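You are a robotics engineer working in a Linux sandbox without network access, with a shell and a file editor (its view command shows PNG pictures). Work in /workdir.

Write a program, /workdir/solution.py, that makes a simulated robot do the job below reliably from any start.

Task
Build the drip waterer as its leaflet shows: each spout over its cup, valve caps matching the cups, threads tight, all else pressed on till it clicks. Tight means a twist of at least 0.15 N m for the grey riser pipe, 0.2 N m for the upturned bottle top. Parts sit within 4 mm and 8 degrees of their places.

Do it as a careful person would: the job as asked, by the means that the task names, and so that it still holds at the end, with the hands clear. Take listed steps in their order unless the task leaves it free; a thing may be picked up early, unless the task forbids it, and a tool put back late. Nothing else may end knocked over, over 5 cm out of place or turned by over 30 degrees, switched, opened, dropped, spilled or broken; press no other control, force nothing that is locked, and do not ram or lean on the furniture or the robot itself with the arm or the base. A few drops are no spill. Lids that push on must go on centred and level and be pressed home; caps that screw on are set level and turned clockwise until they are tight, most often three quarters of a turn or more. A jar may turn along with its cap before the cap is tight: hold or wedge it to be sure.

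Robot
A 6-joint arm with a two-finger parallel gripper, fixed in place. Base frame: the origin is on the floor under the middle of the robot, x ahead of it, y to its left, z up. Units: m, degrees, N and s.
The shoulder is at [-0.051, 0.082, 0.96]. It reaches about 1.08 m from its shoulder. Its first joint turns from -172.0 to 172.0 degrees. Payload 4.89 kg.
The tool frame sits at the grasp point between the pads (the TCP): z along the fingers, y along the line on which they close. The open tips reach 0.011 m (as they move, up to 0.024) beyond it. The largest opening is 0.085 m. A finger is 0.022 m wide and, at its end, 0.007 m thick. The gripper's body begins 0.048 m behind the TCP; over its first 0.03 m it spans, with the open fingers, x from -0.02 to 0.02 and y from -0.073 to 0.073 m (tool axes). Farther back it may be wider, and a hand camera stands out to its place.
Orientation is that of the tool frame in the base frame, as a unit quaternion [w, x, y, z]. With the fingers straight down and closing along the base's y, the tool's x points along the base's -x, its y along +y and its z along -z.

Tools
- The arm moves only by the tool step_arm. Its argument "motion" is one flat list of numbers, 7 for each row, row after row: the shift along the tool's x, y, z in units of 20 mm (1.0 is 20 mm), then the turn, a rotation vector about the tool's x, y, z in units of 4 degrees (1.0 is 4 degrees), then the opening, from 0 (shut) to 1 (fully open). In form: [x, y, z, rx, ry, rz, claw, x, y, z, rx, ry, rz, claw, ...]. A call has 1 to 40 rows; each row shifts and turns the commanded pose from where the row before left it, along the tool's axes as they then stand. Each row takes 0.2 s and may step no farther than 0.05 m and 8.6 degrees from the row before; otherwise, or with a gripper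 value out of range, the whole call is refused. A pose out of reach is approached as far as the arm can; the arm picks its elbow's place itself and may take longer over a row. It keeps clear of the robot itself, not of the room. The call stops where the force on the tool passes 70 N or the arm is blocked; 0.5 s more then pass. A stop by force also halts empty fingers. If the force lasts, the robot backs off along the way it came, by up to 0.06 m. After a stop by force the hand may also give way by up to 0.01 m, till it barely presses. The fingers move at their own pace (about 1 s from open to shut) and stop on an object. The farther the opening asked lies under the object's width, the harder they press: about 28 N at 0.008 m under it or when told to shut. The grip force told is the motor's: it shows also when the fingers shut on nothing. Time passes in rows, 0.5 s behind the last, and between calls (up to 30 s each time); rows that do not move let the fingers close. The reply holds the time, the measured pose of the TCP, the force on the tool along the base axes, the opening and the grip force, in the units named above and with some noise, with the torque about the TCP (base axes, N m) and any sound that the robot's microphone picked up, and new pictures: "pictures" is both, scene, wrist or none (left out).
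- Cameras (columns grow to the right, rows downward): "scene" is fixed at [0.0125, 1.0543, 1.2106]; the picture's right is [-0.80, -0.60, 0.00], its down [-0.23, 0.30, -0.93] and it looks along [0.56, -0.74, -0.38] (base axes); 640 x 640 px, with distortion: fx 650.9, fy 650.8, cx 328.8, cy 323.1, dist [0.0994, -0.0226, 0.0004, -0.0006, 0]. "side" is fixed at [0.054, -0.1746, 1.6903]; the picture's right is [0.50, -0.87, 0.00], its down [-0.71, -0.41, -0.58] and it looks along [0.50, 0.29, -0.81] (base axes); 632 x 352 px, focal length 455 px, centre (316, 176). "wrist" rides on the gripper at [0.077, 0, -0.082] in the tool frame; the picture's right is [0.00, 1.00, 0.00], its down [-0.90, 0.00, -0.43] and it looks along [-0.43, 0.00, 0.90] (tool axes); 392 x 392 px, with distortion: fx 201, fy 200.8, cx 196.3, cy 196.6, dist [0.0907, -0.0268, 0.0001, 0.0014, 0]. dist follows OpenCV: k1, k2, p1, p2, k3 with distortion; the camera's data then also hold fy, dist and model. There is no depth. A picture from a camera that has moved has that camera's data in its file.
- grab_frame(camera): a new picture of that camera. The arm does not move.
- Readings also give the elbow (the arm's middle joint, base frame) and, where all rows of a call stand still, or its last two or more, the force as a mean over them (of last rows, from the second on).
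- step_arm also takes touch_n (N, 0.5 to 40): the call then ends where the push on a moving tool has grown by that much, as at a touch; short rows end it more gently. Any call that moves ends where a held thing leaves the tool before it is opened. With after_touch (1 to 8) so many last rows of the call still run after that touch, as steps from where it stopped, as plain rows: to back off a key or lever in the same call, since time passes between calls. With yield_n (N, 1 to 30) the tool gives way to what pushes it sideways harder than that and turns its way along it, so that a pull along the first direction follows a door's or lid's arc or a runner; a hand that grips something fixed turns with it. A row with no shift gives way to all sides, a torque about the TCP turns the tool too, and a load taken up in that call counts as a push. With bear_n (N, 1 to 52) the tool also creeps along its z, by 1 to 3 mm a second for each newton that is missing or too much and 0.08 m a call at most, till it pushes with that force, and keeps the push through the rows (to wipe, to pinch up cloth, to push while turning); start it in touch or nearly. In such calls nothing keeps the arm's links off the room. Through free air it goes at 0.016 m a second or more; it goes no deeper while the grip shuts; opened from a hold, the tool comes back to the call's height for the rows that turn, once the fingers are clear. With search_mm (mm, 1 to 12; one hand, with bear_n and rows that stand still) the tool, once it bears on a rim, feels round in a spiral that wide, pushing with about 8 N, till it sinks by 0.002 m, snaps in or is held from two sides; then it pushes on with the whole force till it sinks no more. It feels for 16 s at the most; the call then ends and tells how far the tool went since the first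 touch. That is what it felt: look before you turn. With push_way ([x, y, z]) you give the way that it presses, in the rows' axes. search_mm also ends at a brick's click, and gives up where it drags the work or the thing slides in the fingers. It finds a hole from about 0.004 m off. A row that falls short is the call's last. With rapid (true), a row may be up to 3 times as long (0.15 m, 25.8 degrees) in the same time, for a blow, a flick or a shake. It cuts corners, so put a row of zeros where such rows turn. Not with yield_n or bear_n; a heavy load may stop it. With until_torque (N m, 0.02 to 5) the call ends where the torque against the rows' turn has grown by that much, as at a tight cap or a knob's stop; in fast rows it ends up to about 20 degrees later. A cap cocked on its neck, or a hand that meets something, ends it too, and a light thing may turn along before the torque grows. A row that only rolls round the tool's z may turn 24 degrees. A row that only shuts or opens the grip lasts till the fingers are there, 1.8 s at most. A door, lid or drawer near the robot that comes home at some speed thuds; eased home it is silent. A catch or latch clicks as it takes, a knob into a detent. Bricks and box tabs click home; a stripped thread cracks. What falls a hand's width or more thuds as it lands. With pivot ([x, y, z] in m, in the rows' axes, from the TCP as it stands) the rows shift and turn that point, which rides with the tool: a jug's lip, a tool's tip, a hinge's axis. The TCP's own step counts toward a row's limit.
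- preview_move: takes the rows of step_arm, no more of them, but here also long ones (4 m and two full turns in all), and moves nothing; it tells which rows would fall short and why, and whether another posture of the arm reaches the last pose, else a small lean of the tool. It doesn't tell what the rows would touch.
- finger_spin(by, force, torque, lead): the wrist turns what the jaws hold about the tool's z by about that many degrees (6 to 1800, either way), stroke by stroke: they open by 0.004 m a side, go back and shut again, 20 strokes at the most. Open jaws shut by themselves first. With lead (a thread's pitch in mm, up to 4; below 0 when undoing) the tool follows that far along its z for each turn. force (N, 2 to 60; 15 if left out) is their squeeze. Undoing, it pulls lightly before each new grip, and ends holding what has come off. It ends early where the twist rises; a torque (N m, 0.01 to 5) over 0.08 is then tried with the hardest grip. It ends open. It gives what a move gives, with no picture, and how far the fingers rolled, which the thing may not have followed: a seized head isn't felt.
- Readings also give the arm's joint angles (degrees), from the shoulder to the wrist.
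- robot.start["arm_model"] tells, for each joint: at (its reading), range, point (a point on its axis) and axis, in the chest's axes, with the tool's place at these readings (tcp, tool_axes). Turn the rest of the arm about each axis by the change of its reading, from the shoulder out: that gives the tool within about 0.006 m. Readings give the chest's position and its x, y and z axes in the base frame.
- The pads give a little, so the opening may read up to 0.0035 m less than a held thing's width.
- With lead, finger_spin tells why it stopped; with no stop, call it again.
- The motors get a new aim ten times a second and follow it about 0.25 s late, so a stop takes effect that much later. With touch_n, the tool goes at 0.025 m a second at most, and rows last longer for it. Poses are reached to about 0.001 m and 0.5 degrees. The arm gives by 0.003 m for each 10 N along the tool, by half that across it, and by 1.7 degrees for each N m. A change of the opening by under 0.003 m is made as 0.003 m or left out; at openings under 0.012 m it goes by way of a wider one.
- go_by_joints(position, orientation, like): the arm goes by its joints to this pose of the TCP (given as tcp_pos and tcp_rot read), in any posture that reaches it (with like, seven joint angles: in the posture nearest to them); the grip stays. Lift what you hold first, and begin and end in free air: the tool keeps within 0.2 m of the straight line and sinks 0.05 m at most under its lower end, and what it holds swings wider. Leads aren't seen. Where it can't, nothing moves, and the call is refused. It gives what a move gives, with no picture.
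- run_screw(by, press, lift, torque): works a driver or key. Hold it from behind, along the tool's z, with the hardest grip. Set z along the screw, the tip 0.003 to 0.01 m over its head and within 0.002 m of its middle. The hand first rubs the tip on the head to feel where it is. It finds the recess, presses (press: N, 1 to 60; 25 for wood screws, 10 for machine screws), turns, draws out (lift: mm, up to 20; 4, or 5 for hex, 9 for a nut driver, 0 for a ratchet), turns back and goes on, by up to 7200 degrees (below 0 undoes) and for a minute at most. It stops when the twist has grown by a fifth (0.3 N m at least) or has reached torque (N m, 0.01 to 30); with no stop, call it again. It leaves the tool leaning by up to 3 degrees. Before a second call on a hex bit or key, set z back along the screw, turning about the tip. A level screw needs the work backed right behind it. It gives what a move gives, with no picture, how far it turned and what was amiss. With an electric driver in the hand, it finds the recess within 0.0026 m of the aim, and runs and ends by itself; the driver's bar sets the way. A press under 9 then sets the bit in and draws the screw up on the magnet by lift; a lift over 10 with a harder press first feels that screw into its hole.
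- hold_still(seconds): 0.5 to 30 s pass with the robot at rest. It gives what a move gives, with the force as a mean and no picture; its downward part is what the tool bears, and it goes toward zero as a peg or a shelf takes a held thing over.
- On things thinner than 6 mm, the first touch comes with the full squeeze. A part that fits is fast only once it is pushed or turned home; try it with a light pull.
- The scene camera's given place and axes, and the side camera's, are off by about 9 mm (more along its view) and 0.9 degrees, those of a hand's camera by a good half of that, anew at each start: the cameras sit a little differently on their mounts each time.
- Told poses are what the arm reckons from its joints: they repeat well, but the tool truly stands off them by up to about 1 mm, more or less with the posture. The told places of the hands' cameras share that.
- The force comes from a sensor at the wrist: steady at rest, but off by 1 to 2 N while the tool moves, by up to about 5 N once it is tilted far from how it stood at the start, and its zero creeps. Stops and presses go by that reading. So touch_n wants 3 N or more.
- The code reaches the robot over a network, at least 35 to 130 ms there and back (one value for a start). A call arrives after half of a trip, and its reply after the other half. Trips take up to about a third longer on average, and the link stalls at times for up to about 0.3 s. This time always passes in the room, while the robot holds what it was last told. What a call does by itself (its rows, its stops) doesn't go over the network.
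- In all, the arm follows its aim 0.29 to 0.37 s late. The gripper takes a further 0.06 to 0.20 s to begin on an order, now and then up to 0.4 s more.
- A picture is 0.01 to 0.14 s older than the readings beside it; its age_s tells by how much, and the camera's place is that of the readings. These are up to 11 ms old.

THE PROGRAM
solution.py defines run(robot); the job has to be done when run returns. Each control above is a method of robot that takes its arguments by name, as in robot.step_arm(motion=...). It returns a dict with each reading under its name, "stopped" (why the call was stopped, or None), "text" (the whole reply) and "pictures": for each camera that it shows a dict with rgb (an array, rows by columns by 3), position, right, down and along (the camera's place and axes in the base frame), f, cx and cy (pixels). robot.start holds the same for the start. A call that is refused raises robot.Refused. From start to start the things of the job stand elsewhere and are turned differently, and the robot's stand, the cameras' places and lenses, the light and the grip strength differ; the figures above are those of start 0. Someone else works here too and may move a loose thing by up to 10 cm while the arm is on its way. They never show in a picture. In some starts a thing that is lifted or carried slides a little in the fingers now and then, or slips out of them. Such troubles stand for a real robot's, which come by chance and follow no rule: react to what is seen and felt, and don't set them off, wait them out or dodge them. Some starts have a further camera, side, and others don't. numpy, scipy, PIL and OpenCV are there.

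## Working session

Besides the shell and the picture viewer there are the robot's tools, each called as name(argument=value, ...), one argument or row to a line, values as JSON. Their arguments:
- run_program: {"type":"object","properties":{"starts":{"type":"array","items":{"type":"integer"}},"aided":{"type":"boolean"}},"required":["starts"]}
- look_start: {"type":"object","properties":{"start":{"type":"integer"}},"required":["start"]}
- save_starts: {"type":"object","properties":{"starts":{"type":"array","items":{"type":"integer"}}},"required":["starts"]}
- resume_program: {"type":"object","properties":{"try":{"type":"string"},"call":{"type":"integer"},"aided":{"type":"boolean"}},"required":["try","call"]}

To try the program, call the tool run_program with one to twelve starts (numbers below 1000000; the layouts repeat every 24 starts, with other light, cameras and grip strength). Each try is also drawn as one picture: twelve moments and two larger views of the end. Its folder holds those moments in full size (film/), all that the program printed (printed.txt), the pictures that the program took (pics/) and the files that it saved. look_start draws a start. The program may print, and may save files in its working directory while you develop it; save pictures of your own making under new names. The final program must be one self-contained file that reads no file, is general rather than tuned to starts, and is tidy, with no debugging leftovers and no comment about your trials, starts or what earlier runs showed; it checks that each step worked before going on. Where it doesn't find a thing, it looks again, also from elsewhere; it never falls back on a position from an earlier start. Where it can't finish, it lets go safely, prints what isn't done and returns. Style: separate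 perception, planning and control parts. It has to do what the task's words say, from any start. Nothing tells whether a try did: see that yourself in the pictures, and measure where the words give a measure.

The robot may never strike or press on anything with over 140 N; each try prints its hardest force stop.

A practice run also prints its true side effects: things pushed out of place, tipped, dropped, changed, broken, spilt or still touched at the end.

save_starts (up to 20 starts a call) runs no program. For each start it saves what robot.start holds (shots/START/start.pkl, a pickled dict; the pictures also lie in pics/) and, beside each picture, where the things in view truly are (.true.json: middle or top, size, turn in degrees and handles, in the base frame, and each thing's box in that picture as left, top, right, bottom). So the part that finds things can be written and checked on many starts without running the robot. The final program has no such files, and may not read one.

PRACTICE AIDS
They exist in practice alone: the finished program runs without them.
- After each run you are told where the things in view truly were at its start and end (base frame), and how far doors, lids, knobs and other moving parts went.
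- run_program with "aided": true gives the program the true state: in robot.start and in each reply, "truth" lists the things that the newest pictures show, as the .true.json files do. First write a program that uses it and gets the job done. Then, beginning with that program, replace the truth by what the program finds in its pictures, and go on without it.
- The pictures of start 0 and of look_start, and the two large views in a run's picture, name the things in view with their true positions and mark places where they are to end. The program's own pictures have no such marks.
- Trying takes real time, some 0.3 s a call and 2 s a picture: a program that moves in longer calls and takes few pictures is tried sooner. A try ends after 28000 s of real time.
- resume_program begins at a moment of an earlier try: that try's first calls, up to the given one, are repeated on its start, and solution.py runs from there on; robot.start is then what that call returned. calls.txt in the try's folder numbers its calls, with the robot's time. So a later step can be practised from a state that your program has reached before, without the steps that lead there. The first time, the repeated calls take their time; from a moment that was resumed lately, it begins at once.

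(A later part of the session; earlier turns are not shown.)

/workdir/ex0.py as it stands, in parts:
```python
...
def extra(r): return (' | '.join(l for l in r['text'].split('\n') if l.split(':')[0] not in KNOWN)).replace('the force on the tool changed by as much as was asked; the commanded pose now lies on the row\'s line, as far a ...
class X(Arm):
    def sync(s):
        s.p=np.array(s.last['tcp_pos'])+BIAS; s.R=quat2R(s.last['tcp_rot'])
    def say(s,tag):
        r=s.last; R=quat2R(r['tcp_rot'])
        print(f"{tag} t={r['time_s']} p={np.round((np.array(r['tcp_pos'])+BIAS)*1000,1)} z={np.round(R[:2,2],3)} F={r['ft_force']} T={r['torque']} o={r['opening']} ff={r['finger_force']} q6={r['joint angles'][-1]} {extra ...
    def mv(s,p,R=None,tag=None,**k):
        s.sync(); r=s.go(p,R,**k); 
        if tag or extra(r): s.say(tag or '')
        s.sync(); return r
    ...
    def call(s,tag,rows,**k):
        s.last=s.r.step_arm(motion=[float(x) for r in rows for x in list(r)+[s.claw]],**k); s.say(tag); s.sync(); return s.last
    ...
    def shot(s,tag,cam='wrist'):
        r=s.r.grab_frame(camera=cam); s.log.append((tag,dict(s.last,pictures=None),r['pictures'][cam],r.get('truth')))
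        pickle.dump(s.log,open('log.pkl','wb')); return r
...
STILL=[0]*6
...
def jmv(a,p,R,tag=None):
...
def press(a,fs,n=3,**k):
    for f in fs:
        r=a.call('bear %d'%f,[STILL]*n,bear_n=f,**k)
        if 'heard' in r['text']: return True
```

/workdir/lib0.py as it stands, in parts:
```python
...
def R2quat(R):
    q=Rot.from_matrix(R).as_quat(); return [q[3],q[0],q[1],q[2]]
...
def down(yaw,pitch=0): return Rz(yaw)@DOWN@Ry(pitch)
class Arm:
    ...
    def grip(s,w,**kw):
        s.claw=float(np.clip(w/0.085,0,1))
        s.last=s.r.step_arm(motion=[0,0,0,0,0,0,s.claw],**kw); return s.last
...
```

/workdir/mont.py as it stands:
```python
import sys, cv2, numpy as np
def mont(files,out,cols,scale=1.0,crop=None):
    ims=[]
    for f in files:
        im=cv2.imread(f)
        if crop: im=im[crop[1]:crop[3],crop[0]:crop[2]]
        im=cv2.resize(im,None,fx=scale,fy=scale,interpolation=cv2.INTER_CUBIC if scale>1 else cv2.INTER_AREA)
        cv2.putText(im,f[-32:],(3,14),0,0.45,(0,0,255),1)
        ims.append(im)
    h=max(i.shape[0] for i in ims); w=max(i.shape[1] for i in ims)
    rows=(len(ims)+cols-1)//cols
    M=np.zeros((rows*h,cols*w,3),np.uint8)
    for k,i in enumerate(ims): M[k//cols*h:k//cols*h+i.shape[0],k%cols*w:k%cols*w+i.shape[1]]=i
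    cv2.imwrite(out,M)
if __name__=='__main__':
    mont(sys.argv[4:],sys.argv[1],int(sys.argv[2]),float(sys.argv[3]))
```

```bash
cd /workdir; head -16 runs/012_start0/printed.txt | cut -c1-220; tail -1 runs/012_start0/calls.txt; python3 mont.py v/a.png 5 0.8 $(ls runs/012_start0/pics/*wrist.png | tail -n 17 | grep -v 000_)
```

```text
at t=157.8 p=[646.6 450.8 770.2] z=[0. 0.] F=[0.4, 0.0, 0.2] T=[-0.01, 0.06, 0.0] o=0.0347 ff=0.1 q6=27.0 
grip t=159.4 p=[646.6 450.8 770.2] z=[0. 0.] F=[0.3, 0.1, 0.4] T=[-0.01, 0.05, 0.01] o=0.0168 ff=28.0 q6=27.0 mean force: [0.39, 0.03, 0.35]
above t=163.7 p=[682.8 367.  930. ] z=[0. 0.] F=[0.1, 0.1, 0.1] T=[-0.02, 0.02, 0.01] o=0.0168 ff=27.7 q6=19.7 
touch t=168.3 p=[682.7 367.1 899.5] z=[0. 0.] F=[-0.3, 0.0, 0.1] T=[0.01, -0.06, 0.01] o=0.0168 ff=27.6 q6=19.7 stopped in row 18: TOUCH
[('orange strainer', [0.682, 0.367, 0.87], -66.0, 0, [0.849, 0.89]), ('grey riser pipe', [0.682, 0.367, 0.819], -175.0, 0, [0.764, 0.874])]
touch t=176.0 p=[682.3 367.1 913.9] z=[0. 0.] F=[0.3, 0.0, 0.5] T=[0.0, 0.04, 0.01] o=0.0 ff=17.7 q6=19.7 stopped in row 13: TOUCH
bear 6 t=177.4 p=[682.4 367.1 913.9] z=[0.002 0.   ] F=[-0.9, -0.3, 6.5] T=[-0.02, 0.04, 0.02] o=0.0 ff=18.3 q6=19.7 mean force: [-0.6, -0.26, 5.22]
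bear 10 t=178.8 p=[682.5 367.2 913.8] z=[0.002 0.   ] F=[-1.3, -0.7, 10.1] T=[-0.01, 0.1, 0.02] o=0.0 ff=18.6 q6=19.7 mean force: [-1.34, -0.58, 9.15]
bear 14 t=180.2 p=[682.5 367.2 913.8] z=[0.002 0.   ] F=[-2.5, -1.1, 14.1] T=[-0.03, 0.09, 0.01] o=0.0 ff=17.2 q6=19.7 mean force: [-2.24, -0.95, 12.95]
bear 18 t=181.6 p=[682.5 367.1 913.8] z=[0.004 0.   ] F=[-3.1, -1.3, 18.1] T=[-0.04, 0.14, 0.01] o=0.0 ff=18.1 q6=19.7 mean force: [-3.14, -1.31, 17.06]
bear 22 t=183.0 p=[682.5 367.1 913.7] z=[0.004 0.002] F=[-4.3, -1.6, 21.8] T=[-0.06, 0.1, 0.02] o=0.0 ff=17.9 q6=19.7 mean force: [-3.89, -1.6, 20.92]
bear 26 t=184.4 p=[682.5 367.1 913.7] z=[0.006 0.002] F=[-4.7, -2.1, 25.8] T=[-0.04, 0.18, 0.02] o=0.0 ff=17.9 q6=19.7 mean force: [-4.68, -1.92, 24.83]
bear 32 t=185.8 p=[682.5 367.1 913.7] z=[0.008 0.004] F=[-3.8, -0.5, 30.9] T=[-0.06, 0.12, 0.01] o=0.0 ff=18.0 q6=19.7 mean force: [-3.9, -1.08, 29.89]
bear 38 t=187.2 p=[682.5 367.1 913.6] z=[0.008 0.002] F=[-7.0, -2.6, 37.3] T=[-0.09, 0.22, 0.03] o=0.0 ff=17.9 q6=19.7 mean force: [-6.56, -2.41, 36.15]
bear 45 t=188.6 p=[682.5 367.1 913.6] z=[0.008 0.004] F=[-8.8, -3.3, 45.3] T=[-0.12, 0.24, 0.03] o=0.0 ff=17.8 q6=19.7 mean force: [-8.39, -3.36, 43.46]
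more t=189.9 p=[682.5 367.1 913.7] z=[0.006 0.002] F=[-5.7, -2.3, 29.8] T=[-0.06, 0.18, 0.01] o=0.0 ff=18.4 q6=19.7 mean force: [-6.41, -2.6, 33.86]
146 248.0 s grab_frame
```

View /workdir/v/a.png

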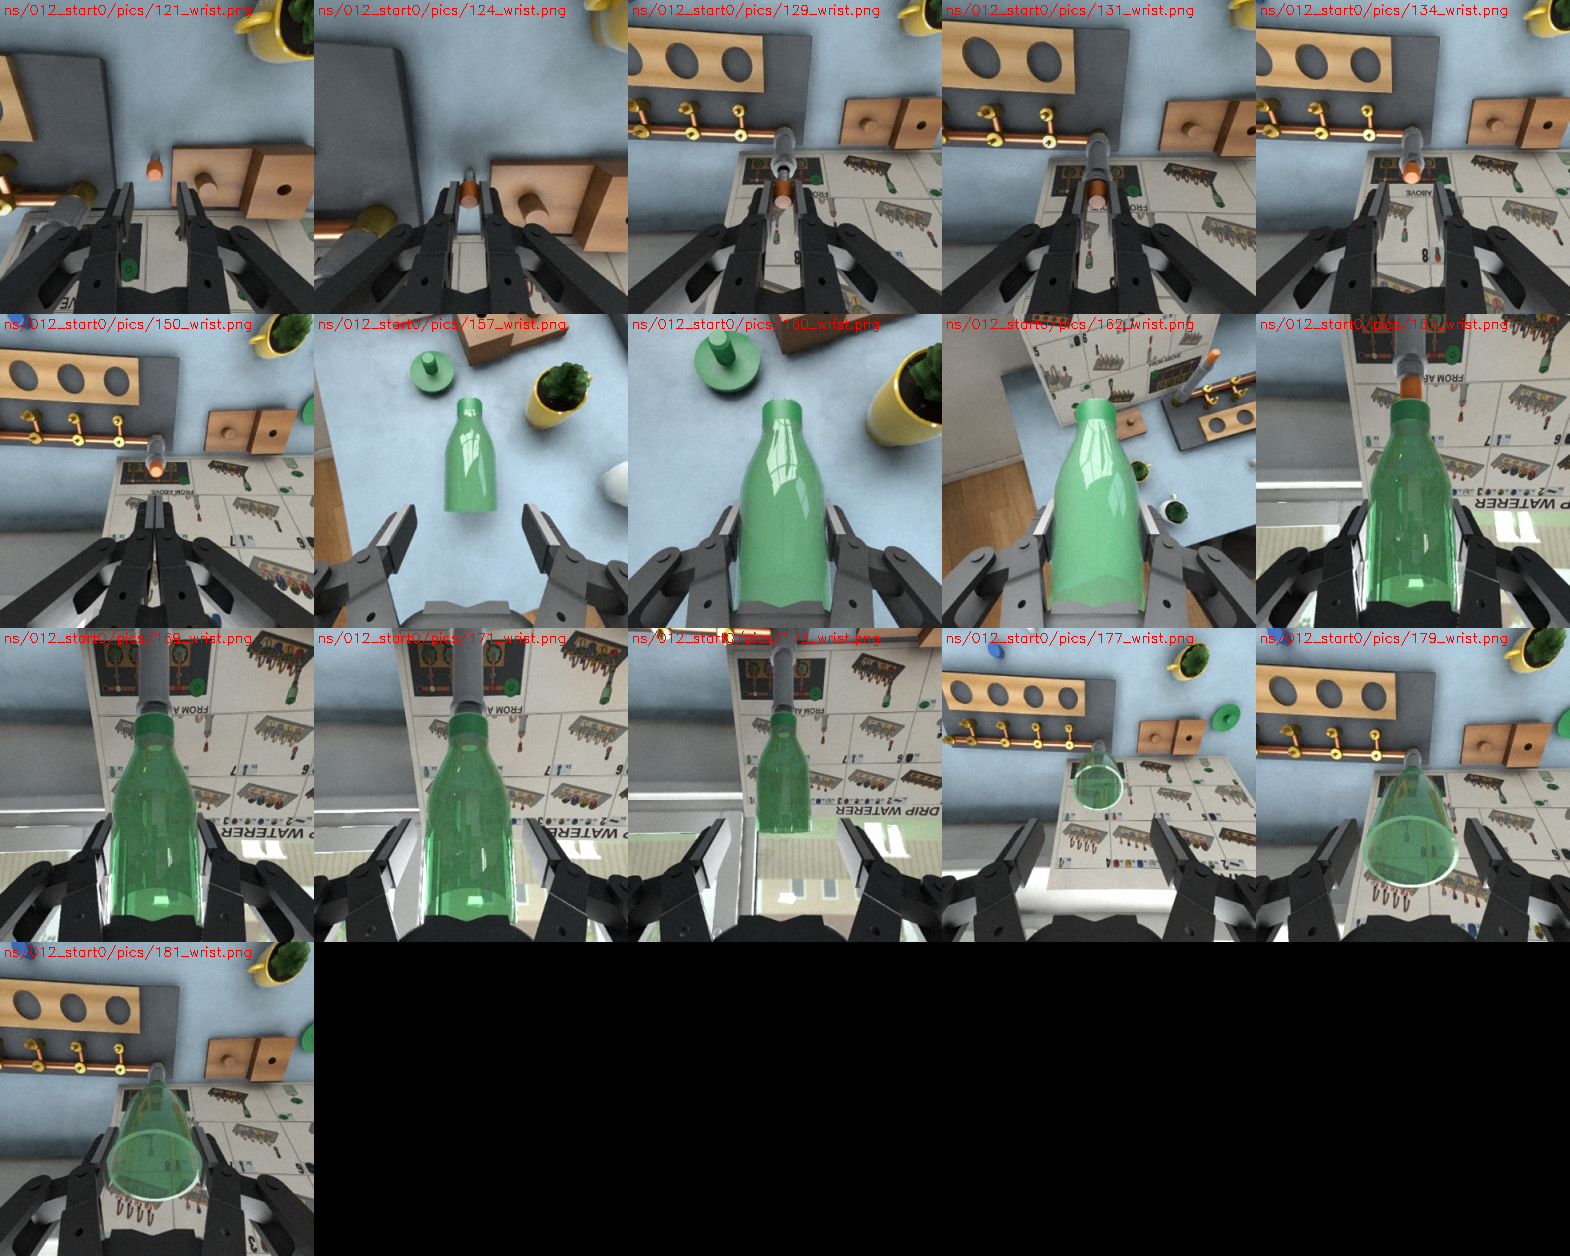

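```bash
cd /workdir; ls v runs/004_start0/pics | head -80; python3 - <<'E'
import cv2
im=cv2.imread('/workdir/runs/012_start0/pics/167_wrist.png'); 
im2=cv2.imread('/workdir/runs/009_start0/pics/020_wrist.png')
import numpy as np
cv2.imwrite('/workdir/v/a.png',np.hstack([cv2.resize(cv2.rotate(i,cv2.ROTATE_180),None,fx=2,fy=2,interpolation=cv2.INTER_CUBIC) for i in (im,im2)]))
E
```

```text
runs/004_start0/pics:
000_scene.json
000_scene.png
000_side.json
000_side.png
000_wrist.json
000_wrist.png
002_wrist.json
002_wrist.png
004_wrist.json
004_wrist.png
007_wrist.json
007_wrist.png
009_wrist.json
009_wrist.png
011_wrist.json
011_wrist.png
014_wrist.json
014_wrist.png
016_wrist.json
016_wrist.png
018_wrist.json
018_wrist.png
020_wrist.json
020_wrist.png
023_wrist.json
023_wrist.png
025_wrist.json
025_wrist.png
027_wrist.json
027_wrist.png
030_wrist.json
030_wrist.png
032_wrist.json
032_wrist.png
034_wrist.json
034_wrist.png
037_wrist.json
037_wrist.png
039_wrist.json
039_wrist.png
041_wrist.json
041_wrist.png

v:
a.png
b.png
c.png
```

```bash
cd /workdir; python3 mont.py v/a.png 6 0.6 runs/004_start0/pics/0*wrist.png
```

```text
(no output)
```

View /workdir/v/a.png

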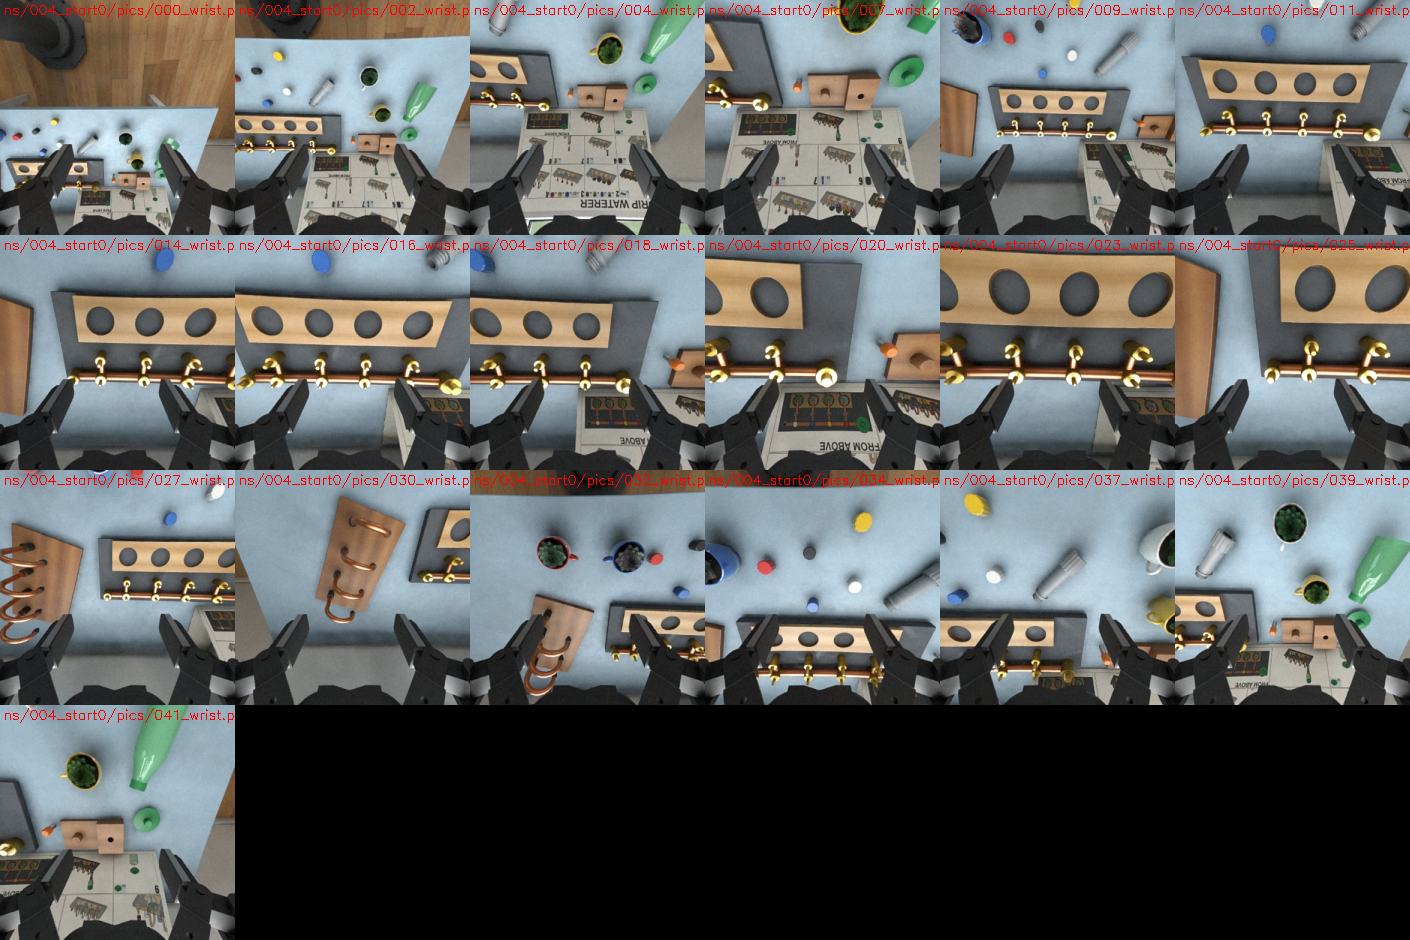

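```bash
cd /workdir; cat > solution.py <<'E'
import sys; sys.path.insert(0,'/workdir')
from ex0 import *
def tr(a):
    r=a.r.grab_frame(camera='wrist'); print([(t['name'],t['centre'],t['yaw'],t['tilt'],t['foot_top_z']) for t in r['truth'] if any(k in t['name'] for k in('pipe','strain','bottle','lid'))])
def run(robot):
    a=X.__new__(X); a.r=robot; a.log=[]; a.claw=0; a.last=robot.hold_still(seconds=0.5); a.sync()
    p=np.array([0.6825,0.3670,a.p[2]])
    for j in range(6):
        a.grip(0.08); a.mv(p,down(a.last['joint angles'][0]+165+0*j) if 0 else a.R); n=int((a.last['joint angles'][-1]+165)//20); a.call('back',[[0,0,0,0,0,-5]]*n); a.mv(p); a.grip(0); a.say('grip')
        for k in range(3):
            r=a.call('turn',[[0,0,0,0,0,2.5]]*10,bear_n=5,until_torque=0.15)
            if r['stopped']: break
        tr(a)
        if r['stopped']: break
    a.call('still',[STILL]*3)
    for k in range(14):
        a.call('nudge',[[0,0,0,0,0,0.5],STILL,STILL])
        if abs(a.last['torque'][2])>0.33: break
    tr(a)
    a.grip(0.08); a.say('open'); a.mv(p+[0,0,0.12]); 
    c=np.array([0.632,0.6685,0.72]); jmv(a,[c[0],c[1],1.1],down(0)); a.grip(0.04); a.mv(c+[0,0,0.08]); a.shot('pre'); a.mv(c+[0,0,0.037],tag='at',touch_n=5); a.grip(0); a.say('grip'); a.shot('held')
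    a.mv([c[0],c[1],1.08]); a.mv([p[0],p[1],1.08]); a.mv([p[0],p[1],1.04],down(0),'above'); a.shot('above')
    a.call('touch',[[0,0,0.1,0,0,0]]*20,touch_n=4); tr(a)
    press(a,(6,10,14,18,22,26,32)); tr(a); a.grip(0.04); a.mv([p[0],p[1],1.1]); tr(a)
E
```

```text
(no output)
```

resume_program(
  try="012_start0",
  call=146,
  aided=true,
)

```text
start 0: the program crashed; ended at 331 s after 46 calls; force stops 0; side effects: none; picture: runs/013_start0/film.png
truly, at the start (base frame, m): slate waterer base middle [0.62, 0.204, 0.749], turned -92.0 degrees; red succulent cup middle [0.406, -0.097, 0.757], turned 76.0 degrees; orange strainer middle [0.645, 0.45, 0.74], turned -66.0 degrees; blue succulent cup middle [0.413, 0.014, 0.757], turned -83.0 degrees; white succulent cup middle [0.418, 0.495, 0.757], turned -23.0 degrees; yellow succulent cup middle [0.529, 0.538, 0.757], turned -82.0 degrees; blue valve cap middle [0.5, 0.162, 0.73], turned -142.0 degrees; yellow valve cap middle [0.359, 0.239, 0.73], turned -57.0 degrees; copper spout middle [0.619, -0.139, 0.787], turned 160.0 degrees; copper spout middle [0.562, -0.119, 0.787], turned 160.0 degrees; copper spout middle [0.675, -0.16, 0.787], turned 160.0 degrees; white valve cap middle [0.458, 0.239, 0.73], turned 160.0 degrees; copper spout middle [0.732, -0.18, 0.787], turned 160.0 degrees; black drain cap middle [0.4, 0.162, 0.73], turned -84.0 degrees; grey riser pipe middle [0.465, 0.345, 0.735], turned -44.0 degrees; red valve cap middle [0.422, 0.088, 0.73], turned 96.0 degrees
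truly, at the end (base frame, m): slate waterer base middle [0.62, 0.204, 0.749], turned -92.0 degrees; red succulent cup middle [0.406, -0.097, 0.757], turned 76.0 degrees; orange strainer middle [0.683, 0.367, 0.87], turned -72.0 degrees; blue succulent cup middle [0.413, 0.014, 0.757], turned -83.0 degrees; white succulent cup middle [0.418, 0.495, 0.757], turned -23.0 degrees; yellow succulent cup middle [0.529, 0.538, 0.757], turned -82.0 degrees; blue valve cap middle [0.5, 0.162, 0.73], turned -142.0 degrees; yellow valve cap middle [0.359, 0.239, 0.73], turned -57.0 degrees; copper spout middle [0.619, -0.139, 0.787], turned 160.0 degrees; copper spout middle [0.562, -0.119, 0.787], turned 160.0 degrees; copper spout middle [0.675, -0.16, 0.787], turned 160.0 degrees; white valve cap middle [0.458, 0.239, 0.73], turned 160.0 degrees; copper spout middle [0.732, -0.18, 0.787], turned 160.0 degrees; black drain cap middle [0.4, 0.162, 0.73], turned -84.0 degrees; grey riser pipe middle [0.682, 0.367, 0.819], turned -180.0 degrees; red valve cap middle [0.422, 0.088, 0.73], turned 96.0 degrees
topped in row 9: the torque grew by the amount asked; the commanded pose is now the measured one
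[('orange strainer', [0.683, 0.367, 0.87], -61.0, 0, [0.849, 0.89]), ('grey riser pipe', [0.682, 0.367, 0.819], -169.0, 0, [0.764, 0.874])]
still t=319.3 p=[683.  367.3 982.9] z=[0.002 0.   ] F=[0.4, 0.0, -0.3] T=[-0.07, 0.02, -0.22] o=0.058 ff=27.3 q6=5.6 mean force: [0.38, -0.29, -0.19]
nudge t=320.7 p=[683.1 367.2 982.9] z=[0.002 0.   ] F=[0.5, 0.0, -0.9] T=[-0.05, 0.05, 0.25] o=0.058 ff=27.3 q6=6.9 mean force: [0.45, -0.2, -0.65]
nudge t=322.1 p=[683.1 367.2 982.9] z=[0.002 0.   ] F=[0.1, -0.9, -0.3] T=[0.07, -0.01, 0.26] o=0.058 ff=27.6 q6=9.1 mean force: [0.29, -0.6, -0.21]
nudge t=323.5 p=[683.1 367.2 982.9] z=[0.002 0.   ] F=[0.2, -0.5, -0.2] T=[0.04, 0.02, 0.27] o=0.058 ff=27.7 q6=10.7 mean force: [0.22, -0.58, -0.28]
nudge t=324.9 p=[683.1 367.1 982.9] z=[0.002 0.   ] F=[0.0, -0.3, -0.1] T=[0.02, -0.01, 0.28] o=0.058 ff=28.4 q6=12.8 mean force: [-0.02, -0.25, -0.05]
nudge t=326.3 p=[683.1 367.  982.6] z=[0.002 0.   ] F=[0.6, 0.2, -0.2] T=[-0.05, 0.07, 0.28] o=0.058 ff=27.4 q6=14.9 mean force: [0.57, 0.12, -0.23]
nudge t=327.7 p=[683.1 367.  982.6] z=[0.002 0.   ] F=[0.1, -0.4, -0.2] T=[0.03, 0.01, 0.34] o=0.058 ff=27.6 q6=16.8 mean force: [0.11, -0.35, -0.3]
[('orange strainer', [0.683, 0.367, 0.87], -72.0, 0, [0.849, 0.89]), ('grey riser pipe', [0.682, 0.367, 0.819], -180.0, 0, [0.764, 0.874])]
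open t=329.3 p=[683.1 367.  982.6] z=[0.002 0.   ] F=[0.0, 0.0, -0.3] T=[0.01, 0.01, 0.01] o=0.0801 ff=0.0 q6=17.3 mean force: [-0.01, -0.26, -0.34]
Traceback (most recent call last):
  File "solution.py", line 21, in run
    c=np.array([0.632,0.6685,0.72]); jmv(a,[c[0],c[1],1.1],down(0)); a.grip(0.04); a.mv(c+[0,0,0.08]); a.shot('pre'); a.mv(c+[0,0,0.037],tag='at',touch_n=5); a.grip(0); a.say('grip'); a.shot('held')
                                     ~~~^^^^^^^^^^^^^^^^^^^^^^^^^^^
  File "/workdir/ex0.py", line 33, in jmv
    a.sync(); q0=G['joints_for'](T4(a.p,a.R)); q1=G['joints_for'](T4(p,R)); assert q0 is not None and q1 is not None,(q0,q1)
                                                                                   ^^^^^^^^^^^^^^^^^^^^^^^^^^^^^^^^^
AssertionError: (array([19.9229, 30.9875, 55.8441, 86.9401, 90.0367, 17.4023]), None)
```

```bash
cd /workdir; cat runs/013_start0/printed.txt | cut -c1-200 | sed 's/ff=[0-9.]* //; s/mean force.*\]//' | head -40
```

```text
back t=254.1 p=[682.5 367.2 983.7] z=[-0.002 -0.004] F=[0.5, 0.4, -0.2] T=[-0.05, 0.07, 0.01] o=0.0801 q6=-160.2 
grip t=257.2 p=[682.7 366.9 984.1] z=[-0.002 -0.004] F=[0.0, 0.4, -0.6] T=[-0.04, 0.04, 0.01] o=0.058 q6=-160.2 
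turn t=260.0 p=[682.9 367.3 983.4] z=[-0.003  0.   ] F=[-0.2, 0.2, 5.2] T=[-0.08, 0.13, 0.04] o=0.058 q6=-60.3 
turn t=262.8 p=[682.6 366.7 982.3] z=[0.002 0.002] F=[0.3, 0.6, 4.1] T=[-0.08, 0.09, 0.05] o=0.058 q6=39.8 
turn t=265.8 p=[682.4 366.6 981.4] z=[ 0.002 -0.003] F=[0.6, 0.4, 3.9] T=[-0.03, 0.12, 0.05] o=0.058 q6=139.9 
[('orange strainer', [0.683, 0.367, 0.87], -66.0, 0, [0.849, 0.89]), ('grey riser pipe', [0.682, 0.367, 0.819], -175.0, 0, [0.764, 0.874])]
back t=272.6 p=[682.4 366.9 981.5] z=[-0.004 -0.   ] F=[-0.1, 0.2, -0.5] T=[-0.04, -0.02, 0.01] o=0.0801 q6=-160.4 
grip t=275.8 p=[682.5 366.9 984.7] z=[-0.004 -0.   ] F=[0.8, -0.3, -0.2] T=[0.03, 0.11, 0.0] o=0.058 q6=-160.3 
turn t=278.6 p=[682.8 367.3 983.6] z=[0.002 0.001] F=[0.1, -0.5, 3.7] T=[0.03, 0.06, 0.04] o=0.058 q6=-60.4 
turn t=281.4 p=[682.6 366.6 982.8] z=[ 0.004 -0.003] F=[0.7, -0.5, 5.6] T=[-0.17, 0.05, 0.05] o=0.058 q6=39.7 
turn t=284.2 p=[682.4 366.7 981.9] z=[-0.002 -0.004] F=[0.5, -0.1, 3.6] T=[-0.01, 0.16, 0.05] o=0.058 q6=139.6 
[('orange strainer', [0.683, 0.367, 0.87], -66.0, 0, [0.849, 0.89]), ('grey riser pipe', [0.682, 0.367, 0.819], -175.0, 0, [0.764, 0.874])]
back t=290.9 p=[683.  367.7 981.8] z=[-0.002 -0.004] F=[0.5, 0.1, -0.7] T=[-0.01, 0.07, 0.01] o=0.0801 q6=-160.2 
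grip t=294.2 p=[682.1 366.9 983.7] z=[-0.002 -0.002] F=[-0.1, 0.7, -0.4] T=[-0.11, 0.0, 0.0] o=0.058 q6=-160.2 
turn t=297.0 p=[682.5 367.  982.6] z=[0.002 0.001] F=[1.7, 0.8, 5.6] T=[0.02, 0.06, 0.05] o=0.058 q6=-60.4 
turn t=299.8 p=[682.6 366.8 981.8] z=[ 0.002 -0.   ] F=[1.6, 0.7, 4.1] T=[0.04, 0.02, 0.04] o=0.058 q6=39.6 
turn t=302.6 p=[682.4 366.7 981. ] z=[ 0.001 -0.002] F=[0.4, -0.1, 4.0] T=[0.01, 0.09, 0.04] o=0.058 q6=139.5 
[('orange strainer', [0.683, 0.367, 0.87], -66.0, 0, [0.849, 0.89]), ('grey riser pipe', [0.682, 0.367, 0.819], -175.0, 0, [0.764, 0.874])]
back t=309.4 p=[682.5 366.7 982.1] z=[-0.002 -0.006] F=[0.5, 0.4, -0.2] T=[-0.06, 0.08, 0.01] o=0.0801 q6=-160.0 
grip t=312.6 p=[682.3 367.  984.2] z=[-0.002 -0.006] F=[0.4, -0.7, -0.6] T=[0.06, 0.07, 0.01] o=0.058 q6=-160.2 
turn t=315.4 p=[682.7 367.5 983.4] z=[0. 0.] F=[0.3, 0.4, 4.0] T=[-0.11, 0.06, 0.05] o=0.058 q6=-60.5 
turn t=317.7 p=[683.  367.2 982.9] z=[0.002 0.   ] F=[0.5, 0.3, -0.1] T=[-0.07, 0.0, -0.22] o=0.058 q6=6.6 stopped in row 9: the torque grew by the amount asked; the commanded pose is now the 
[('orange strainer', [0.683, 0.367, 0.87], -61.0, 0, [0.849, 0.89]), ('grey riser pipe', [0.682, 0.367, 0.819], -169.0, 0, [0.764, 0.874])]
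still t=319.3 p=[683.  367.3 982.9] z=[0.002 0.   ] F=[0.4, 0.0, -0.3] T=[-0.07, 0.02, -0.22] o=0.058 q6=5.6 
nudge t=320.7 p=[683.1 367.2 982.9] z=[0.002 0.   ] F=[0.5, 0.0, -0.9] T=[-0.05, 0.05, 0.25] o=0.058 q6=6.9 
nudge t=322.1 p=[683.1 367.2 982.9] z=[0.002 0.   ] F=[0.1, -0.9, -0.3] T=[0.07, -0.01, 0.26] o=0.058 q6=9.1 
nudge t=323.5 p=[683.1 367.2 982.9] z=[0.002 0.   ] F=[0.2, -0.5, -0.2] T=[0.04, 0.02, 0.27] o=0.058 q6=10.7 
nudge t=324.9 p=[683.1 367.1 982.9] z=[0.002 0.   ] F=[0.0, -0.3, -0.1] T=[0.02, -0.01, 0.28] o=0.058 q6=12.8 
nudge t=326.3 p=[683.1 367.  982.6] z=[0.002 0.   ] F=[0.6, 0.2, -0.2] T=[-0.05, 0.07, 0.28] o=0.058 q6=14.9 
nudge t=327.7 p=[683.1 367.  982.6] z=[0.002 0.   ] F=[0.1, -0.4, -0.2] T=[0.03, 0.01, 0.34] o=0.058 q6=16.8 
[('orange strainer', [0.683, 0.367, 0.87], -72.0, 0, [0.849, 0.89]), ('grey riser pipe', [0.682, 0.367, 0.819], -180.0, 0, [0.764, 0.874])]
open t=329.3 p=[683.1 367.  982.6] z=[0.002 0.   ] F=[0.0, 0.0, -0.3] T=[0.01, 0.01, 0.01] o=0.0801 q6=17.3 
Traceback (most recent call last):
  File "solution.py", line 21, in run
    c=np.array([0.632,0.6685,0.72]); jmv(a,[c[0],c[1],1.1],down(0)); a.grip(0.04); a.mv(c+[0,0,0.08]); a.shot('pre'); a.mv(c+[0,0,0.037],tag='at',touch_n=5); a.grip(0); a.say('grip'); a.shot('held')
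                                     ~~~^^^^^^^^^^^^^^^^^^^^^^^^^^^
```

```bash
cd /workdir; tail -1 runs/013_start0/calls.txt; cat > solution.py <<'E'
import sys; sys.path.insert(0,'/workdir')
from ex0 import *
def tr(a):
    r=a.r.grab_frame(camera='wrist'); print([(t['name'],t['centre'],t['yaw'],t['tilt'],t['foot_top_z']) for t in r['truth'] if any(k in t['name'] for k in('bottle','lid'))])
def run(robot):
    a=X.__new__(X); a.r=robot; a.log=[]; a.claw=0.08/0.085; a.last=robot.hold_still(seconds=0.5); a.sync()
    p=np.array([0.6828,0.3670,a.p[2]])
    c=np.array([0.632,0.6685,0.72]); jmv(a,[0.56,0.55,1.05],down(0)); a.grip(0.04); a.mv(c+[0,0,0.08]); a.shot('pre'); a.mv(c+[0,0,0.037],tag='at',touch_n=5); a.grip(0); a.say('grip'); a.shot('held')
    a.mv([c[0],c[1],0.9]); a.mv([0.56,0.55,1.08]); a.mv([p[0],p[1],1.08]); a.mv([p[0],p[1],1.04],down(0),'above'); a.shot('above')
    a.call('touch',[[0,0,0.1,0,0,0]]*20,touch_n=4); tr(a)
    press(a,(6,10,14,18,22,26,32)); tr(a); a.grip(0.04); a.mv([p[0],p[1],1.1]); tr(a)
    a.grip(0.085); a.mv([0.56,0.56,1.1]); 
    for y in (0.52,0.62):
      for s in (0.09,0.19):
        R=down(0,-35); n=np.array([-0.866,0,0.5]); q=np.array([0.728+0.5*s,y,0.72+0.866*s])+n*0.17
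        a.mv(q-R@[0.077,0,-0.082],R,touch_n=10); a.shot('leaf')
E
```

```text
192 330.9 s step_arm
```

resume_program(
  try="013_start0",
  call=192,
  aided=true,
)

```text
start 0: the program ran to its end; ended at 398 s after 34 calls; force stops 0; side effects: none; picture: runs/014_start0/film.png
truly, at the start (base frame, m): slate waterer base middle [0.62, 0.204, 0.749], turned -92.0 degrees; red succulent cup middle [0.406, -0.097, 0.757], turned 76.0 degrees; orange strainer middle [0.645, 0.45, 0.74], turned -66.0 degrees; blue succulent cup middle [0.413, 0.014, 0.757], turned -83.0 degrees; white succulent cup middle [0.418, 0.495, 0.757], turned -23.0 degrees; yellow succulent cup middle [0.529, 0.538, 0.757], turned -82.0 degrees; blue valve cap middle [0.5, 0.162, 0.73], turned -142.0 degrees; yellow valve cap middle [0.359, 0.239, 0.73], turned -57.0 degrees; copper spout middle [0.619, -0.139, 0.787], turned 160.0 degrees; copper spout middle [0.562, -0.119, 0.787], turned 160.0 degrees; copper spout middle [0.675, -0.16, 0.787], turned 160.0 degrees; white valve cap middle [0.458, 0.239, 0.73], turned 160.0 degrees; copper spout middle [0.732, -0.18, 0.787], turned 160.0 degrees; black drain cap middle [0.4, 0.162, 0.73], turned -84.0 degrees; grey riser pipe middle [0.465, 0.345, 0.735], turned -44.0 degrees; red valve cap middle [0.422, 0.088, 0.73], turned 96.0 degrees
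truly, at the end (base frame, m): slate waterer base middle [0.62, 0.204, 0.749], turned -92.0 degrees; red succulent cup middle [0.406, -0.097, 0.757], turned 76.0 degrees; blue succulent cup middle [0.413, 0.014, 0.757], turned -83.0 degrees; white succulent cup middle [0.418, 0.495, 0.757], turned -23.0 degrees; yellow succulent cup middle [0.529, 0.538, 0.757], turned -82.0 degrees; blue valve cap middle [0.5, 0.162, 0.73], turned -142.0 degrees; yellow valve cap middle [0.359, 0.239, 0.73], turned -57.0 degrees; copper spout middle [0.619, -0.139, 0.787], turned 160.0 degrees; copper spout middle [0.562, -0.119, 0.787], turned 160.0 degrees; copper spout middle [0.675, -0.16, 0.787], turned 160.0 degrees; white valve cap middle [0.458, 0.239, 0.73], turned 160.0 degrees; copper spout middle [0.732, -0.18, 0.787], turned 160.0 degrees; black drain cap middle [0.4, 0.162, 0.73], turned -84.0 degrees; grey riser pipe middle [0.682, 0.367, 0.819], turned -180.0 degrees; red valve cap middle [0.422, 0.088, 0.73], turned 96.0 degrees; upturned bottle top middle [0.682, 0.367, 0.925], turned -177.0 degrees
at t=341.1 p=[631.8 668.4 756.4] z=[-0.004  0.   ] F=[1.3, 0.2, 0.1] T=[-0.01, 0.19, 0.01] o=0.04 ff=0.1 q6=40.8 
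grip t=342.7 p=[631.9 668.2 758.3] z=[-0.002  0.   ] F=[0.9, 0.1, 2.5] T=[-0.02, 0.13, 0.01] o=0.0179 ff=27.5 q6=40.8 mean force: [0.61, -0.16, 2.2]
above t=349.6 p=[ 682.8  367.6 1040.4] z=[-0.    -0.004] F=[0.3, 0.1, -0.2] T=[0.0, 0.05, 0.01] o=0.0179 ff=28.0 q6=20.0 
touch t=353.0 p=[ 682.5  367.4 1019. ] z=[-0.    -0.004] F=[0.1, -0.2, 1.0] T=[0.02, 0.06, 0.01] o=0.0179 ff=27.6 q6=20.0 stopped in row 14: TOUCH
[('upturned bottle top', [0.682, 0.367, 0.925], -177.0, 0, [0.862, 0.987])]
bear 6 t=354.5 p=[ 682.5  367.4 1018.9] z=[-0.    -0.002] F=[0.0, -0.3, 5.9] T=[0.03, 0.11, 0.02] o=0.0179 ff=27.7 q6=20.0 mean force: [0.06, -0.23, 4.94]
bear 10 t=355.9 p=[ 682.5  367.4 1018.8] z=[ 0.002 -0.002] F=[-0.1, -0.3, 9.6] T=[0.02, 0.14, 0.01] o=0.0179 ff=28.0 q6=20.0 mean force: [-0.1, -0.28, 8.8]
bear 14 t=357.3 p=[ 682.6  367.4 1018.7] z=[ 0.002 -0.002] F=[-0.5, -0.5, 13.6] T=[0.01, 0.13, 0.01] o=0.0179 ff=28.1 q6=20.0 mean force: [-0.29, -0.45, 12.61]
bear 18 t=358.7 p=[ 682.7  367.4 1018.6] z=[ 0.004 -0.002] F=[-0.7, -0.6, 17.3] T=[0.0, 0.17, 0.02] o=0.0179 ff=27.5 q6=20.0 mean force: [-0.65, -0.61, 16.37]
bear 22 t=360.2 p=[ 682.4  366.8 1017.7] z=[0.006 0.004] F=[-2.2, -1.3, 20.6] T=[-0.12, 0.13, 0.01] o=0.0179 ff=28.4 q6=19.9 mean force: [-1.97, -1.12, 19.51] | heard: snap
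[('upturned bottle top', [0.682, 0.367, 0.925], -177.0, 0, [0.862, 0.987])]
[('upturned bottle top', [0.682, 0.367, 0.925], -177.0, 0, [0.862, 0.987])]
 t=380.9 p=[735.9 522.6 860.9] z=[0.572 0.006] F=[0.4, -2.1, -0.6] T=[0.21, -0.02, 0.17] o=0.0848 ff=0.0 q6=28.8 the forearm leant on something, up to 18 N
 t=385.8 p=[786.2 519.  944.8] z=[0.571 0.004] F=[0.6, -1.8, -1.9] T=[0.16, -0.09, 0.12] o=0.0848 ff=0.1 q6=26.7 the forearm leant on something, up to 11 N
```

```bash
cd /workdir; cat runs/014_start0/printed.txt | cut -c1-200 | sed 's/ff=[0-9.]* //; s/mean force.*\]//' | head -8;  python3 - <<'E'
import cv2,glob,numpy as np
fs=sorted(glob.glob('/workdir/runs/014_start0/pics/*wrist.png'))
L=[cv2.resize(cv2.rotate(cv2.imread(f),cv2.ROTATE_180),None,fx=2,fy=2,interpolation=cv2.INTER_CUBIC) for f in fs[-4:]]
cv2.imwrite('/workdir/v/a.png',np.vstack([np.hstack(L[:2]),np.hstack(L[2:])]))
E
```

```text
at t=341.1 p=[631.8 668.4 756.4] z=[-0.004  0.   ] F=[1.3, 0.2, 0.1] T=[-0.01, 0.19, 0.01] o=0.04 q6=40.8 
grip t=342.7 p=[631.9 668.2 758.3] z=[-0.002  0.   ] F=[0.9, 0.1, 2.5] T=[-0.02, 0.13, 0.01] o=0.0179 q6=40.8 
above t=349.6 p=[ 682.8  367.6 1040.4] z=[-0.    -0.004] F=[0.3, 0.1, -0.2] T=[0.0, 0.05, 0.01] o=0.0179 q6=20.0 
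touch t=353.0 p=[ 682.5  367.4 1019. ] z=[-0.    -0.004] F=[0.1, -0.2, 1.0] T=[0.02, 0.06, 0.01] o=0.0179 q6=20.0 stopped in row 14: TOUCH
[('upturned bottle top', [0.682, 0.367, 0.925], -177.0, 0, [0.862, 0.987])]
bear 6 t=354.5 p=[ 682.5  367.4 1018.9] z=[-0.    -0.002] F=[0.0, -0.3, 5.9] T=[0.03, 0.11, 0.02] o=0.0179 q6=20.0 
bear 10 t=355.9 p=[ 682.5  367.4 1018.8] z=[ 0.002 -0.002] F=[-0.1, -0.3, 9.6] T=[0.02, 0.14, 0.01] o=0.0179 q6=20.0 
bear 14 t=357.3 p=[ 682.6  367.4 1018.7] z=[ 0.002 -0.002] F=[-0.5, -0.5, 13.6] T=[0.01, 0.13, 0.01] o=0.0179 q6=20.0 
```

View /workdir/v/a.png

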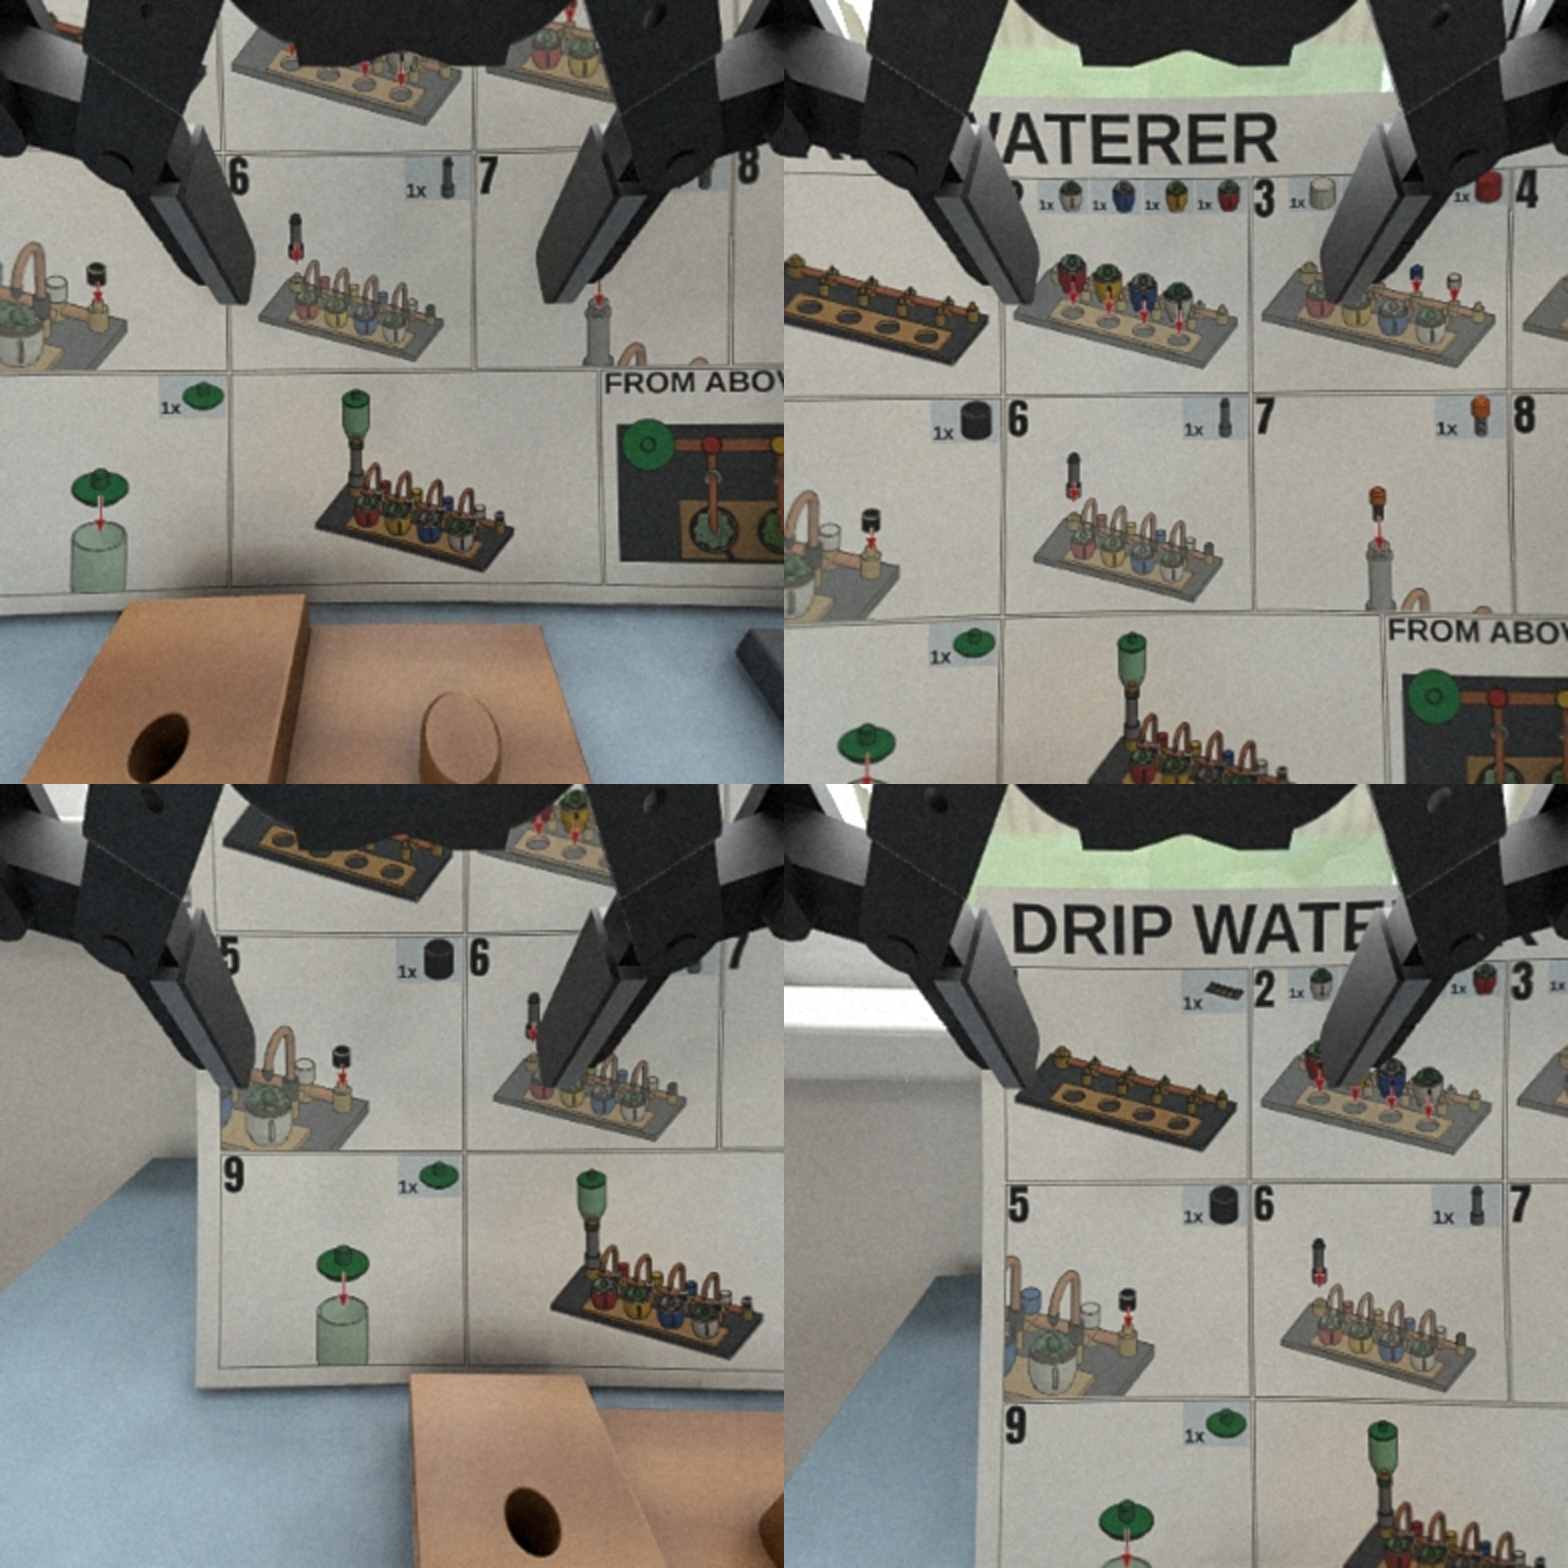

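```bash
cd /workdir; grep -n "" runs/012_start0/calls.txt | sed -n '112,122p'; cat > solution.py <<'E'
import sys; sys.path.insert(0,'/workdir')
from ex0 import *
def tr(a):
    r=a.r.grab_frame(camera='wrist'); print([(t['name'],t['centre'],t['yaw'],t['tilt'],t['foot_top_z']) for t in r['truth'] if any(k in t['name'] for k in('strain',))])
def run(robot):
    a=X.__new__(X); a.r=robot; a.log=[]; a.claw=0; a.last=robot.hold_still(seconds=0.5); a.sync()
    a.say('start'); a.mv([0.6825,0.367,0.96],down(0)); a.grip(0.035); a.mv([0.6825,0.367,0.9005]); a.grip(0); a.say('grip')
    for k in range(2): a.call('pull',[[0,0,-0.1,0,0,0],STILL,STILL])
    tr(a); a.grip(0.035); a.mv([0.6825,0.367,1.0]); a.mv([0.55,0.2,0.95])
    q=R2quat(down(0))
    for dx in (0,0.0003,0.0006,0.0009,0.003,0.0,0.01,0.0):
        t=time.time(); r=robot.go_by_joints(position=[0.55+dx,0.2,0.95],orientation=q); print(dx,r['tcp_pos'],r['tcp_rot'],r['time_s'],extra(r),round(time.time()-t,2))
    r=robot.preview_move(motion=[0,0,0,0,0,0,1.,-30,0,0,0,0,0,1]); print(r)
    r=robot.preview_move(motion=[0,0,1,0,0,0,1.]); print(r)
E
```

```text
112:112 183.0 s step_arm
113:113 184.4 s step_arm
114:114 185.8 s step_arm
115:115 187.2 s step_arm
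116:116 188.6 s step_arm
117:117 189.9 s step_arm
118:118 191.3 s step_arm
119:119 191.4 s grab_frame
120:120 193.7 s step_arm
121:121 202.5 s step_arm
122:122 203.7 s step_arm
```

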